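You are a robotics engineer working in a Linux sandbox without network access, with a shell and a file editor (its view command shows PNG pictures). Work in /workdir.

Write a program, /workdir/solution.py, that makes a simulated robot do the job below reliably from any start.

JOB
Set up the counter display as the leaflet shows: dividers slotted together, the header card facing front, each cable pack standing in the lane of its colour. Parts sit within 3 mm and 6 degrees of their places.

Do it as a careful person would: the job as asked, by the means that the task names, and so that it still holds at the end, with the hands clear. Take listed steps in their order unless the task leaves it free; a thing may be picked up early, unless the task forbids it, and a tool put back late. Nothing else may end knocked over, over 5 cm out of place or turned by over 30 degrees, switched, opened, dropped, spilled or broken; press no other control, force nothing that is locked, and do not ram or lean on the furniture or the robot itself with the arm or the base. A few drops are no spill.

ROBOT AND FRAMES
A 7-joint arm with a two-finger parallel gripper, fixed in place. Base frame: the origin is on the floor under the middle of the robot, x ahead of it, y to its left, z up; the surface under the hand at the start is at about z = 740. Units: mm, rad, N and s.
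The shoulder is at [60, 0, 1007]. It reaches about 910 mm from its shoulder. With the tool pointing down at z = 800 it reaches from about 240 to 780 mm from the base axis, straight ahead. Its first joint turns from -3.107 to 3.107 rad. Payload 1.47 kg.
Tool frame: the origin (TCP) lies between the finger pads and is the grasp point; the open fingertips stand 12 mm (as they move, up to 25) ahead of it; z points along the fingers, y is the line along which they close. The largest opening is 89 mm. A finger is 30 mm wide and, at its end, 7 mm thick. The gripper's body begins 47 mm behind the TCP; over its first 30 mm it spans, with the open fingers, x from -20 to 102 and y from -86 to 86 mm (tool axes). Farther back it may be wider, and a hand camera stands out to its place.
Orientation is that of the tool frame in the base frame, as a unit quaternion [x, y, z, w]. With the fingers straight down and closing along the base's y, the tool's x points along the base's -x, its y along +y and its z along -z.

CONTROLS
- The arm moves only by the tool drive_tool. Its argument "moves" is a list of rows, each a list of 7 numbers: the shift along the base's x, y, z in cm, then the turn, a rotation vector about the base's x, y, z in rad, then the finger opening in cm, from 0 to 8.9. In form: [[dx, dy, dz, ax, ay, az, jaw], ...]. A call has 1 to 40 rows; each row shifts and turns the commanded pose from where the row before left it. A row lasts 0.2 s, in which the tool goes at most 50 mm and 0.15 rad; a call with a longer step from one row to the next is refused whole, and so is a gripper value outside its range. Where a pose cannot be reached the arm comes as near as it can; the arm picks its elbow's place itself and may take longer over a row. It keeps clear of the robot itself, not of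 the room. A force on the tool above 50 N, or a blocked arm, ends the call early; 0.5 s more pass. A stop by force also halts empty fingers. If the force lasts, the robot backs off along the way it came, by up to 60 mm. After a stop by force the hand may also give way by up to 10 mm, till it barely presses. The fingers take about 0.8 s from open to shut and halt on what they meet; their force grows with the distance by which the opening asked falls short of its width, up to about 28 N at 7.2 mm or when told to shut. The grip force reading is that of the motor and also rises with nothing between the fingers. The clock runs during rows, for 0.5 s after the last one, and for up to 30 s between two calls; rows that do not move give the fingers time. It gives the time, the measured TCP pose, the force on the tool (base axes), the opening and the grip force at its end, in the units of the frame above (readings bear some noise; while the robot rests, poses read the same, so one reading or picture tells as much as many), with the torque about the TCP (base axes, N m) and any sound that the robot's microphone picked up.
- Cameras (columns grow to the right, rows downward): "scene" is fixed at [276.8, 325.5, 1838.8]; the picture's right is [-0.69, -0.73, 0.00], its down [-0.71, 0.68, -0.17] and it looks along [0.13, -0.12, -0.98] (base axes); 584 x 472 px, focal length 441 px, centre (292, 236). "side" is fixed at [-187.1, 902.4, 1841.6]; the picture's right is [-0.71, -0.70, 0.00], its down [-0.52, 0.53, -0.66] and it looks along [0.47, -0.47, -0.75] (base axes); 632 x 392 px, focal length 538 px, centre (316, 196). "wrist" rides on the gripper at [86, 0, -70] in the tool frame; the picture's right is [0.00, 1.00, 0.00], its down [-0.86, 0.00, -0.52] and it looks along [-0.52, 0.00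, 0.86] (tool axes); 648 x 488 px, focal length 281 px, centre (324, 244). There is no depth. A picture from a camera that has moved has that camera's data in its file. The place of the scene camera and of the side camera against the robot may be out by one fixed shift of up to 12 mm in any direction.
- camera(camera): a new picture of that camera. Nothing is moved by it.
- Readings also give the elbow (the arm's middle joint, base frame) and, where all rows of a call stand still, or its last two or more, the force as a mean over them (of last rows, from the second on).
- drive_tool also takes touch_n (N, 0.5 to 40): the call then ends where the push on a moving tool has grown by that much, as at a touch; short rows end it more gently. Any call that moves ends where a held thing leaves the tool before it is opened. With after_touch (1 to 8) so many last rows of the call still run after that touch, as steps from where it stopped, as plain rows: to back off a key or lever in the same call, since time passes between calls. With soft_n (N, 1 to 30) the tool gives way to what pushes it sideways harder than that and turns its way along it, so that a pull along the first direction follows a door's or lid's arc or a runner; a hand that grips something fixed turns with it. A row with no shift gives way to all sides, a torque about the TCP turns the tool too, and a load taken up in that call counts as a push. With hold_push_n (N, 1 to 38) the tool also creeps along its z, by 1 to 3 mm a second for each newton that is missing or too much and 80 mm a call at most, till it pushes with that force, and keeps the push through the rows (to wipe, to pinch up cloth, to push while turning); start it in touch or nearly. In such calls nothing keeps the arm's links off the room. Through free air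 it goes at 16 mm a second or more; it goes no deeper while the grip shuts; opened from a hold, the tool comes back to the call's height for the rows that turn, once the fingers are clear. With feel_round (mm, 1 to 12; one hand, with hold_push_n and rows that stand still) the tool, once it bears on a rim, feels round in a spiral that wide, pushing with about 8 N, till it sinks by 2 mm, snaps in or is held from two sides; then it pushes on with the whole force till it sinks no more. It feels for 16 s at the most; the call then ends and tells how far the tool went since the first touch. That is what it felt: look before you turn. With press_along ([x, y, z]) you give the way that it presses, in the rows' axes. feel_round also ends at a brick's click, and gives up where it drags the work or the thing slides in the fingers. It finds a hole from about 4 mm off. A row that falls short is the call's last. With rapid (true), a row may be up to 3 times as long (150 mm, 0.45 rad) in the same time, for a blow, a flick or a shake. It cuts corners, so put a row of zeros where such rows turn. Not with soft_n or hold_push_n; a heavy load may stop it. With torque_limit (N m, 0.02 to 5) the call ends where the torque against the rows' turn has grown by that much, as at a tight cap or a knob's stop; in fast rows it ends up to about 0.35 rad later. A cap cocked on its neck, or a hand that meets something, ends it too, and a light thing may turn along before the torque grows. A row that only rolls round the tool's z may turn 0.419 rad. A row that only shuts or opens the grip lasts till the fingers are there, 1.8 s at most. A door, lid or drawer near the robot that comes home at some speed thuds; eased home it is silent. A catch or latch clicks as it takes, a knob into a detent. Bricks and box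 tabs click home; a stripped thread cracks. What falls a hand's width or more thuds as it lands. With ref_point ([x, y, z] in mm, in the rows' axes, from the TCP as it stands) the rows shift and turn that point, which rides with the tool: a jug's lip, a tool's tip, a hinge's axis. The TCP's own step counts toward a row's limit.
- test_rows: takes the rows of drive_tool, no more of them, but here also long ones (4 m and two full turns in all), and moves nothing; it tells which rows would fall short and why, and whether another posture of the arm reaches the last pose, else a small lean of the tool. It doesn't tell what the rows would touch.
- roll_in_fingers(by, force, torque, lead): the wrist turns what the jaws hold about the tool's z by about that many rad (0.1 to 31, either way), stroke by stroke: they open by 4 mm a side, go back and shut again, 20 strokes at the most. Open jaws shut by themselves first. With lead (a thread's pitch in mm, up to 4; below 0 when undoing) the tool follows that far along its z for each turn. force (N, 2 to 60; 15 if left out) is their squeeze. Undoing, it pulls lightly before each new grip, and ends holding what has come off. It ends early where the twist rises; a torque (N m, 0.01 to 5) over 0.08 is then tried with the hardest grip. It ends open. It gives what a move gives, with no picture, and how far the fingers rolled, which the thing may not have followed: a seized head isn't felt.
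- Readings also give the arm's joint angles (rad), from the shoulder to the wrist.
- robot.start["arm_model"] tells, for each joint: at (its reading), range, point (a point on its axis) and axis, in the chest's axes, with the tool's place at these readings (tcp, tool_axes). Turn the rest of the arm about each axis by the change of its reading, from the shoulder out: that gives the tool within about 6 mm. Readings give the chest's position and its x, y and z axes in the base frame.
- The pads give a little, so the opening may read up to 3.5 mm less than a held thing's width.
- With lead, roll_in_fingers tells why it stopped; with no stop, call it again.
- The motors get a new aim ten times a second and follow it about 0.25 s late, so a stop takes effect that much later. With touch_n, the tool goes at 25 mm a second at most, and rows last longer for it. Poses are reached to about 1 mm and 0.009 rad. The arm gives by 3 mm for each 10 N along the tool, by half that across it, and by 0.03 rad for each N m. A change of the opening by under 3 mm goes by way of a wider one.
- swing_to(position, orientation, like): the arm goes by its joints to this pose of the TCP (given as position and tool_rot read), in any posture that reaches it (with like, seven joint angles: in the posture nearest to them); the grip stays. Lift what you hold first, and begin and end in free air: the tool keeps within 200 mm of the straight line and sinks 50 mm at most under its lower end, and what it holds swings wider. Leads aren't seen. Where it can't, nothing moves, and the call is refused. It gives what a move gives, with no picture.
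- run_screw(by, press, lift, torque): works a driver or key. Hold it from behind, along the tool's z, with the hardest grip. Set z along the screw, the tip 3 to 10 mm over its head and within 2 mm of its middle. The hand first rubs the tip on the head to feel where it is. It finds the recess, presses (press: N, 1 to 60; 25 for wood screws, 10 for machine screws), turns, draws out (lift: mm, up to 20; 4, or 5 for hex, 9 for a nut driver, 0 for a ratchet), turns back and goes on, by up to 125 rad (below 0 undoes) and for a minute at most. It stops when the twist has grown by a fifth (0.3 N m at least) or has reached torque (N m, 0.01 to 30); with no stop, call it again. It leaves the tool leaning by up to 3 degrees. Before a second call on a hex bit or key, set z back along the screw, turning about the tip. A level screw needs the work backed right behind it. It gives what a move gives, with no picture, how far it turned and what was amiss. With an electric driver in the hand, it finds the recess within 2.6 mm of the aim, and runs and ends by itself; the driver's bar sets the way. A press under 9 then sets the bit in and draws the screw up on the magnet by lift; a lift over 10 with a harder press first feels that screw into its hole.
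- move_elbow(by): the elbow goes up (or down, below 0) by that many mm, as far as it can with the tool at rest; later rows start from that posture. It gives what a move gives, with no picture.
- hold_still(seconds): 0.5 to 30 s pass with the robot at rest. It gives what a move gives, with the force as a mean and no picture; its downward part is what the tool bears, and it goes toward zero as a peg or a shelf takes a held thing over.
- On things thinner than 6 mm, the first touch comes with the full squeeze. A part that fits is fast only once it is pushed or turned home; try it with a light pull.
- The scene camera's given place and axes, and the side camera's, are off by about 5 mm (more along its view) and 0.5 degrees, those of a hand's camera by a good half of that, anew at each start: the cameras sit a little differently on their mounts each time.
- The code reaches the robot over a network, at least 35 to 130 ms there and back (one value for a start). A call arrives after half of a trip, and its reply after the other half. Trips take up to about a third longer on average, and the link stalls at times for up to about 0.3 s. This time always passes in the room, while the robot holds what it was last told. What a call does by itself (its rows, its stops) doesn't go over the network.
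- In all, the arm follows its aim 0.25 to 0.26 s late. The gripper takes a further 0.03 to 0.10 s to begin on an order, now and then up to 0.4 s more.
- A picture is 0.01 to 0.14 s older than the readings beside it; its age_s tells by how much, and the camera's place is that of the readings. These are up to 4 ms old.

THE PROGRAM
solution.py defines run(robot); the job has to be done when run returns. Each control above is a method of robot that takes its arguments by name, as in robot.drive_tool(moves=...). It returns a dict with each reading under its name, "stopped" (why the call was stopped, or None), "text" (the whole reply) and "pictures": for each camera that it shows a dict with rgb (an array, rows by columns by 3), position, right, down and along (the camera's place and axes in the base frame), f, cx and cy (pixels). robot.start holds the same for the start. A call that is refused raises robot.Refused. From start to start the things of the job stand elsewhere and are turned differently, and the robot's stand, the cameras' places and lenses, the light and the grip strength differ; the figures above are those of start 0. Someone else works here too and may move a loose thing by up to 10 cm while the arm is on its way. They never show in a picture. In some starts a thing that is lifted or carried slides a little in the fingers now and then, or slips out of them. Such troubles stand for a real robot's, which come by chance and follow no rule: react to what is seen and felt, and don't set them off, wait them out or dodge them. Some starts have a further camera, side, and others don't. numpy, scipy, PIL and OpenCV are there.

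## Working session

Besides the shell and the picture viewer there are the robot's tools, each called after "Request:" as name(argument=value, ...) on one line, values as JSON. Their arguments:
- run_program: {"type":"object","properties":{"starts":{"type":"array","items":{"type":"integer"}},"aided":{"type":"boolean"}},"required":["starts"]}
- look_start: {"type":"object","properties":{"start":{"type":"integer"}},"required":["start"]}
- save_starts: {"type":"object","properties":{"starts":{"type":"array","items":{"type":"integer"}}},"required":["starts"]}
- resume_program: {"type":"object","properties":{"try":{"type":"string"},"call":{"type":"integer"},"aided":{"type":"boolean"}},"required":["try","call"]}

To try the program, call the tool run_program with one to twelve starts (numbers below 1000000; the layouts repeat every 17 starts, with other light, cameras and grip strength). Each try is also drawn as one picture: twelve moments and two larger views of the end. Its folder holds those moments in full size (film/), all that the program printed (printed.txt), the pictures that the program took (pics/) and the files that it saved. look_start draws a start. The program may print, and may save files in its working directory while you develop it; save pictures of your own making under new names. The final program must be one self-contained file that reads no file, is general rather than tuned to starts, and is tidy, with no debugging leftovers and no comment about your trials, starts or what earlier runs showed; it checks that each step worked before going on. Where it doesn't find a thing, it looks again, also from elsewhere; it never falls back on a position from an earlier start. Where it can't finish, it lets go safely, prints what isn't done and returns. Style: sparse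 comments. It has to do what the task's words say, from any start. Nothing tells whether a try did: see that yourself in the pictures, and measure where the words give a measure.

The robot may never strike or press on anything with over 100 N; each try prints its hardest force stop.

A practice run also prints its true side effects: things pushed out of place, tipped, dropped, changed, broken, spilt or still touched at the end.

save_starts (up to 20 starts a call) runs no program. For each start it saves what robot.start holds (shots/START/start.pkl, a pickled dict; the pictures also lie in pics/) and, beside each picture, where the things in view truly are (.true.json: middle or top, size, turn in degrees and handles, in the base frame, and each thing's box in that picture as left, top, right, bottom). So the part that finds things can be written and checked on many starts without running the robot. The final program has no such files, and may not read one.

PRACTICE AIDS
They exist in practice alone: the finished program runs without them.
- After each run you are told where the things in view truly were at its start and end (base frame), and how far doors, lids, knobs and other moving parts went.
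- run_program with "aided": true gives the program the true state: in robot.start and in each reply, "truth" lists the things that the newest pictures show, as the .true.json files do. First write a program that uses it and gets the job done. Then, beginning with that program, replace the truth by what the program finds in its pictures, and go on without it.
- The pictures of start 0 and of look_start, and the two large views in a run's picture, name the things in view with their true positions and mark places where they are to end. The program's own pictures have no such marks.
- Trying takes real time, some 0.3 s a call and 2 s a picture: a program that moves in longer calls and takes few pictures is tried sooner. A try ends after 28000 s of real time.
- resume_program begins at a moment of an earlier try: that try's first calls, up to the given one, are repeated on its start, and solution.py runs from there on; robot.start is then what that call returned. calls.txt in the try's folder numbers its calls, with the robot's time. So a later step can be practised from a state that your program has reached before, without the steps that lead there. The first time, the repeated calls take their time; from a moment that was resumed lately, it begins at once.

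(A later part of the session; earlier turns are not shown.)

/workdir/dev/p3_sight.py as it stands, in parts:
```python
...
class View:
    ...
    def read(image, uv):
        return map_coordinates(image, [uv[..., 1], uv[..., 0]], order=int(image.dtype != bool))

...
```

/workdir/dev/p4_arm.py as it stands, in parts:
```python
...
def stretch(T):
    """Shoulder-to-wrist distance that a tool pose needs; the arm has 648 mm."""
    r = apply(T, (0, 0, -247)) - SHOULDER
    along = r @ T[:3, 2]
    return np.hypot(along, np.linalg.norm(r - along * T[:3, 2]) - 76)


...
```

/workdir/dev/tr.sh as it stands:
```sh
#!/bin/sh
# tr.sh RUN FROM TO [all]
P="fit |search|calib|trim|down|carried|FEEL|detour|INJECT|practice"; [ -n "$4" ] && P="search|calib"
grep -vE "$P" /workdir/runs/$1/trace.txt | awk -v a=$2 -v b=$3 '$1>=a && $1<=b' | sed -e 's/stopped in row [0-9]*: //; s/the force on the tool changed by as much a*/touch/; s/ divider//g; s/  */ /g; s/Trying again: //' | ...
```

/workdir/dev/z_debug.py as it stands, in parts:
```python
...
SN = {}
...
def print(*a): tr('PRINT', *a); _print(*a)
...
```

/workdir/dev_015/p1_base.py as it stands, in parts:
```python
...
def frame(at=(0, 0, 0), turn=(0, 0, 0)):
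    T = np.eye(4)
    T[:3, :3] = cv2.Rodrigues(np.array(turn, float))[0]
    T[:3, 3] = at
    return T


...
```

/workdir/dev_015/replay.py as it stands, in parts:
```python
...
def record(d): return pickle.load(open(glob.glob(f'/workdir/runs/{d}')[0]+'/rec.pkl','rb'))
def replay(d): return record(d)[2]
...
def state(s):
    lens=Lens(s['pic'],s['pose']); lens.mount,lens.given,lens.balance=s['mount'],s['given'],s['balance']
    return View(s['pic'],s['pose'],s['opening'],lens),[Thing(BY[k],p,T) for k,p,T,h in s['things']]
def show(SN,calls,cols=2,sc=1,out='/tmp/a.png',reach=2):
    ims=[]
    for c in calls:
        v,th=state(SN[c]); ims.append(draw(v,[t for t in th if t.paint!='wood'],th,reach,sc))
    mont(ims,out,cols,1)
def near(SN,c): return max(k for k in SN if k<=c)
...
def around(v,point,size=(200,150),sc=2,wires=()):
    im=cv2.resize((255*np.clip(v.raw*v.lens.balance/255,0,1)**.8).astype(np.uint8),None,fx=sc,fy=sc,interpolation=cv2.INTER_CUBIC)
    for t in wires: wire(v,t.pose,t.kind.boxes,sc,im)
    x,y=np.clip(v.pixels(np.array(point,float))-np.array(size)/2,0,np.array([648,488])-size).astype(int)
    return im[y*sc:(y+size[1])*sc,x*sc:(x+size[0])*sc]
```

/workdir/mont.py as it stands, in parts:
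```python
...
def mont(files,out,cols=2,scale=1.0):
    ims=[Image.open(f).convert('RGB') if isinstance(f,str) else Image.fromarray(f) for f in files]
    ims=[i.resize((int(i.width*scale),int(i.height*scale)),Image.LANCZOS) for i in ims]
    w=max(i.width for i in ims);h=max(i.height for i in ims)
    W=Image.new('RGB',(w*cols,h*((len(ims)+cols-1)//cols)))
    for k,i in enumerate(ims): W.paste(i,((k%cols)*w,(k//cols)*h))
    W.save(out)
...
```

```bash
cd /workdir && dev/tr.sh 016_start69 94 200 a | cut -c1-130 | head -42; echo; dev/tr.sh 016_start68 114 190 a | cut -c1-130 | head -20
```

```text
94 LOCATE long 4 0.80 [509.8 414.4 769.4] up [ 0. 0. 100.] TRUE [0.2 0.6 0.6] 0
94 PLAN long | long [510. 414. 769.] tilts 10 10 w 3 to [413. 182. 770.] [-0. -0. 1.]
98 fit long 0.94 [-0.9 -0.3 0. -0.1 0. 0.1]
100 trim [-0.3 -0.5 -0.2 -0.1 -0. 0.1]
101 held 2.60 [-0.4 -0.2 -0.1 -0.1 -0. 0.1]
106 carried 80
107 fit long 0.99 [ 0. -0.2 0. 0. 0. 0. ]
107 fit stand 0.97 [ 0.7 -0.2 0. 0. -0. 0.1]
109 fit long 0.99 [0. 0. 0. 0. 0. 0.]
109 fit stand 0.98 [-0.1 0. 0. 0. 0. -0. ]
111 trim [ 0.1 0.2 -1.1 -0. -0.2 0.2]
127 down [-0.3 -0.1 0.1 -0.1 -0. 0.2] [-0.1 0.5 0. ] [ 1. 1. -3.]
128 stop: touch [0.1 0.4 0.2] [413.5 184.1 812.7]
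130 fit long 0.83 [-0. 0. 0. 0. 0. 0.]
130 fit stand 0.98 [ 0.2 0. 0. -0. -0. -0. ]
135 trim [-0.1 0.8 0.7 -0.2 0. 0.2]
152 down [-0.5 -0.4 0.9 0.1 -0.1 -0.2] [0.3 0.5 0.4] [ 6. -5. -3.]
153 stop: touch [ 0.3 -0.2 0.2] [412.7 182.5 812.7]
155 fit long 0.84 [ 0. -0. 0. 0. 0. 0.]
155 fit stand 0.98 [ 0.3 0.3 0. 0. -0. -0.1]
160 trim [-0.2 0.6 -0.2 0. 0.2 -0.2]
168 CATCH [ 1.3 -0.2 22.2 -0.2 0. 0.3] [-0.7 -2. 6.4] [-11. 4. 1.]
170 fit long 0.86 [ 0. -0. 0. 0. 0. 0.]
170 fit stand 0.97 [ 0.3 -0.6 0. 0. 0. 0.1]
173 trim [-0.2 0.1 0.1 0.1 0. 0.1]
190 down [-0.6 -0.1 0.3 -0.2 0.4 0.1] [ 0.7 0.5 -0.6] [ 0. 2. -7.]
191 stop: touch [-0.9 0. -0.3] [410.9 184.4 812.7]
193 fit long 0.84 [0. 0. 0. 0. 0. 0.]
193 fit stand 0.97 [-0.3 -1. 0. 0. -0. 0.3]
198 trim [ 0.4 -0.1 0.7 -0.2 0.5 -0.2]

114 held 51.90 [ 0. -1.2 2.7 -0. 0.1 -0.2]
120 carried 80
122 trim [-0.3 -0. 0.2 0. 0.1 -0.1]
139 down [ 0.2 0.1 0. 0. -0.2 0.2] [-0.1 -0.7 -1. ] [1. 1. 4.]
140 stop: touch [0. 0.7 0.5] [489.5 505.7 885.5]
141 FEEL []
146 trim [ 0.4 -0.3 -0.3 0. -0.1 0.1]
162 down [ 0.7 0. -0.3 -0. 0. 0.3] [ 0.6 -0.1 -0.4] [1. 2. 0.]
163 stop: touch [0.4 0. 1. ] [489.7 505.2 885.5]
164 FEEL []
168 trim [-0.9 -0.2 0.1 0.3 0. 0. ]
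185 down [-0.5 0.1 -0.6 -0. 0. 0.3] [-0.8 -0.3 0.4] [-2. 3. -1.]
186 stop: touch [ 1.1 -0.2 1.1] [488.8 505.3 885.4]
187 FEEL []
```

```bash
cd /workdir && cat > dev/swings.py <<'EOF'
exec(open('/workdir/dev/replay.py').read())
np.set_printoptions(precision=1,suppress=True,linewidth=170)
d,a,b=sys.argv[1],int(sys.argv[2]),int(sys.argv[3]); start,LOG,SN=record(d)
for j in range(a-1,b):
    n,k,rep=LOG[j]
    if n=='swing_to':
        T=frame(k['position'],Rotation.from_quat(k['orientation']).as_rotvec()); print(j+1,'to',T[:3,3].round(),'z',T[:3,2],'x',T[:3,0],'like',np.array(k['like']),'got',np.array(rep['joint angles']) if isinstance(rep,dict) else 'REF',round(stretch(T)))
    elif n=='drive_tool': print(j+1,'drive',len(k['moves']),(np.array(k['moves'])[:,:3].sum(0)*10).round(),'at',rep['position'],np.array(rep['joint angles']),[l for l in rep['text'].split('\n') if 'short' in l or 'reach' in l][:1])
print(np.array(start['arm_model']['range']).T)
EOF
python dev/swings.py 016_start74 93 98;  python dev/swings.py 016_start75 94 97; python dev/swings.py 016_start75 115 121; echo 79; dev/tr.sh 016_start79 50 910 | grep -v "stop:\|seated\|held\|CATCH\|REVIEW"
```

```text
93 drive 5 [ -7. -19. 115.] at [283.3, 568.4, 1077.9] [ 1.2  0.5 -0.   1.   0.   1.6  2.3] []
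94 to [ 198.  619. 1076.] z [ 0.9  0.  -0.4] x [ 0.1 -1.   0.1] like [ 2.5  1.  -1.3  1.4 -0.3  1.1  2.9] got REF 561
95 drive 13 [-85.  51.  -3.] at [199.1, 619.5, 1077.1] [ 2.4  0.8 -1.1  1.4 -0.5  1.2  3.1] []
96 drive 8 [   0.    0. -280.] at [199.1, 619.2, 1058.6] [ 2.4  0.9 -1.2  1.5 -0.4  1.1  3.1] ["out of reach, approached as far as the arm can: row 1 (row 1: the arm would meet the robot's body; short by 18.0 mm and 0.0 rad)"]
97 to [188. 621. 980.] z [ 0.9  0.  -0.4] x [ 0.1 -1.   0.2] like [ 2.5  1.1 -1.2  1.5 -0.2  1.1  3. ] got REF 558
98 drive 3 [-11.   2. -79.] at [198.5, 620.2, 1057.4] [ 2.4  0.9 -1.2  1.5 -0.4  1.1  3.1] ["out of reach, approached as far as the arm can: row 1 (row 1: the arm would meet the robot's body; short by 24.0 mm and 0.017 rad)"]
[[-3.1 -2.  -3.1 -0.1 -3.1 -1.7 -3.1]
 [ 3.1  2.1  3.1  3.2  3.1  3.1  3.1]]
94 drive 4 [  0.   0. 115.] at [480.5, 186.2, 1077.0] [ 0.5 -0.1 -0.1  1.8 -0.   1.4  2.3] []
95 to [ 470.  233. 1339.] z [ 0.5  0.8 -0.2] x [ 0.8 -0.6 -0.3] like [ 1.2 -0.8 -0.5  2.2  0.5  0.3  1. ] got [ 1.2 -0.7 -0.5  2.2  0.5  0.3  0.9] 394
96 to [ 508.  185. 1075.] z [ 0.7  0.7 -0.2] x [ 0.7 -0.7 -0.1] like [ 1.9 -1.4 -1.   2.6  1.  -0.8 -0.3] got [ 1.8 -1.3 -1.   2.7  0.9 -0.7 -0.2] 244
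97 drive 10 [-128.  -53. -247.] at [378.1, 131.0, 955.9] [ 1.5 -0.5 -1.9  3.2 -1.1 -1.   1.2] ["out of reach, approached as far as the arm can: row 7 (row 7: the arm would meet the robot's body; short by 32.0 mm and 0.0 rad)"]
[[-3.1 -2.  -3.1 -0.1 -3.1 -1.7 -3.1]
 [ 3.1  2.1  3.1  3.2  3.1  3.1  3.1]]
115 drive 2 [ 0.  0. 45.] at [351.5, 4.3, 1080.3] [-0.  -0.6  0.   2.3  0.   1.5  2. ] []
116 to [ 459.   37. 1198.] z [ 0.8 -0.5 -0.4] x [ 0.3 -0.3  0.9] like [-0.3 -0.9  0.5  2.5 -0.5  0.6  1.1] got REF 318
117 drive 18 [109.  32. 119.] at [458.2, 37.2, 1196.6] [ 0.1 -0.8  0.2  2.5 -0.9  0.9  1.4] []
118 to [ 458.  215. 1075.] z [ 1.  -0.  -0.2] x [ 0.   1.  -0.1] like [-0.6 -1.2  1.   2.7 -1.  -0.3  0.2] got REF 229
119 drive 20 [  -1.  178. -123.] at [459.0, 215.8, 1074.5] [ 0.2 -0.6  0.5  2.6 -1.8  0.6  0.6] []
120 drive 9 [ -94.  -51. -247.] at [363.2, 164.0, 828.3] [ 0.3  0.2  0.8  3.  -2.   1.5  1.4] []
121 drive 1 [1. 0. 0.] at [364.7, 164.1, 828.2] [ 0.3  0.2  0.8  3.  -2.   1.5  1.4] []
[[-3.1 -2.  -3.1 -0.1 -3.1 -1.7 -3.1]
 [ 3.1  2.1  3.1  3.2  3.1  3.1  3.1]]
79
60 PRINT the part slipped out.
79 LOCATE long 4 0.92 [545.2 329.6 776.4] up [-21. 94. 25.] TRUE [-0.2 0.4 -0.4] 75
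95 LOCATE long 4 0.92 [545.2 329.3 775.6] up [-21. 94. 26.] TRUE [-0.2 0.7 0.4] 75
95 PLAN aside rack | long [545. 329. 776.] tilts 70 30 w 3 to [610. 580. 770.] [0. 0. 1.]
152 PLAN long | long [609. 580. 770.] tilts 30 30 w 3 to [539. 290. 770.] [0. 0. 1.]
196 INSPECT long True [ 0.4 -0.6 0. 0. -0. 0.1]
196 PLAN short at 60 mm | short [560. 520. 770.] tilts 10 10 w 3 to [510. 237. 770.] [ 0. -0. 1.]
208 PRINT the part slipped out.
227 LOCATE short 4 0.67 [554.7 366.4 764.2] up [ -0. -66. 75.] TRUE [ 0.3 -0.4 -0.2] 41
243 LOCATE short 4 0.67 [554.3 366.1 763.5] up [ 0. 65. 76.] TRUE [ 0.7 -0.1 0.5] 41
243 NOPLAN short 7.09
243 PLAN short at 0 mm | short [560. 640. 770.] tilts 35 35 w 3 to [538. 289. 770.] [ 0. -0. 1.]
283 NOPLAN short 8.63
283 PLAN short at -60 mm | short [660. 580. 770.] tilts 60 60 w 3 to [567. 342. 770.] [ 0. -0. 1.]
497 PRINT the short does not go in.
542 NOPLAN short 8.16
542 PLAN short at 60 mm | short [660. 581. 770.] tilts 60 60 w 3 to [512. 236. 770.] [ 0. -0. 1.]
550 PRINT the part slipped out.
569 LOCATE short 4 0.59 [658.9 582.3 769.6] up [ 0. -2. 100.] TRUE [ 0.1 -0.3 0.4] 2
585 LOCATE short 4 0.65 [659.3 582.8 768.9] up [ -0. -4. 100.] TRUE [-0.3 -0.8 1.1] 2
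585 NOPLAN short 9.77
585 PLAN short at -60 mm | short [659. 583. 769.] tilts 60 60 w 3 to [568. 342. 770.] [ 0. -0. 1.]
804 PRINT the short does not go in.
849 PLAN aside rack | short [564. 363. 763.] tilts 52 30 w 3 to [560. 520. 770.] [0. 0. 1.]
854 PRINT the hand met something on its way to the short.
870 NOPLAN short 6.85
870 PLAN short at 60 mm | short [660. 584. 769.] tilts 55 55 w 3 to [516. 234. 770.] [ 0. -0. 1.]
901 PRINT CUT OFF
901 time 1507.39 175.43
```

```bash
cd /workdir && dev/tr.sh 016_start79 283 500 a | cut -c1-120 | grep -v "fit stand\|trim" | head -32; grep -h "PLAN short.*\(5[05]\|6[05]\)" runs/01[345]_*/trace.txt | grep "tilts* [56][05]" | cut -c1-120 | head
```

```text
283 NOPLAN short 8.63
283 PLAN short at -60 mm | short [660. 580. 770.] tilts 60 60 w 3 to [567. 342. 770.] [ 0. -0. 1.]
286 fit short 0.76 [ 1.2 -0.8 -0.1 -0.7 0. 0.1]
289 held 2.60 [ 0.3 -0.2 0.5 0. 0.2 -0.1]
295 carried 80
296 fit short 0.86 [ 0. -0.2 0. 0. 0. 0. ]
298 fit short 0.67 [0. 0.1 0. 0. 0. 0. ]
313 CATCH [ 0.5 0.8 7.5 0.1 0.3 -0.1] [2.1 0.3 5.1] [9. 5. 0.]
315 fit short 0.64 [-0. 0. 0. 0. 0. 0.]
333 CATCH [ 0.2 0.6 5.4 -0. 0.4 0.2] [-0.9 -0.8 6.8] [ 9. 25. -3.]
335 fit short 0.67 [ 0. -0. 0. 0. 0. 0.]
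355 CATCH [-0.5 0.3 5.9 -0.1 -0. 0. ] [-2.7 -1.3 8.4] [-8. 14. -1.]
357 fit short 0.67 [ 0. -0. -0. 0. 0. 0.]
376 CATCH [-0.1 -0.2 6.4 0.1 0. 0.1] [-1.4 -0.2 3.9] [ 6. 9. -6.]
378 fit short 0.72 [ 0. -0. 0. 0. 0. 0.]
395 CATCH [ 0.4 0.6 6.6 0.1 -0.4 -0.4] [-2.3 -2. 9.5] [-16. -5. -4.]
397 fit short 0.67 [-0. 0.1 -0. 0. 0. 0. ]
417 CATCH [ 0.5 0.8 6.4 0. -0.3 -0.2] [-1.9 -2.7 9.6] [-18. -11. -1.]
419 fit short 0.81 [-0. -0.1 -0. 0. 0. 0. ]
436 CATCH [ 0.4 0.5 6.8 0.2 -0. 0.1] [ 0.8 -0.3 4.9] [ 7. 6. -1.]
438 fit short 0.67 [-0. 0.1 0. 0. 0. 0. ]
457 CATCH [ 0.6 -0.3 6.6 -0.1 0.1 -0.4] [-1.6 -3.4 7.5] [-5. 17. -7.]
459 fit short 0.67 [ 0. -0. 0. 0. 0. 0.]
474 CATCH [-0.7 0.3 8.3 -0.2 -0.1 0.1] [-0.7 -0.9 5.9] [-11. 6. 0.]
476 fit short 0.67 [-0. 0. 0. 0. 0. 0.]
496 CATCH [ 0.4 0.4 6.6 0.1 -0.5 0.3] [-2.1 -0.4 5.4] [-11. -12. -5.]
497 PRINT the short does not go in.
182 PLAN short divider at 0 mm [659. 580.] tilt 60 16 True
```

```bash
cd /workdir && python - <<'EOF'
exec(open('/workdir/dev/replay.py').read())
ims=[]
for d,cs in (('016_start79',(288,297,243)),('016_start73',(95,)),('016_start80',(89,)),('016_start70',(231,))):
    SN=replay(d)
    for c in cs:
        c=near(SN,c); v,th=state(SN[c]); tr=SN[c]['truth']
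        P={288:(660,580,770),297:(567,342,820),243:(554,366,764),95:(357,498,768),89:(127,735,770),231:(460,590,770)}[cs[len(ims) if d[-2:]=='79' else 0]]
        ims.append(around(v,P,(260,200),2))
mont(ims,'/tmp/a.png',3,1)
EOF
```

```text
(no output)
```

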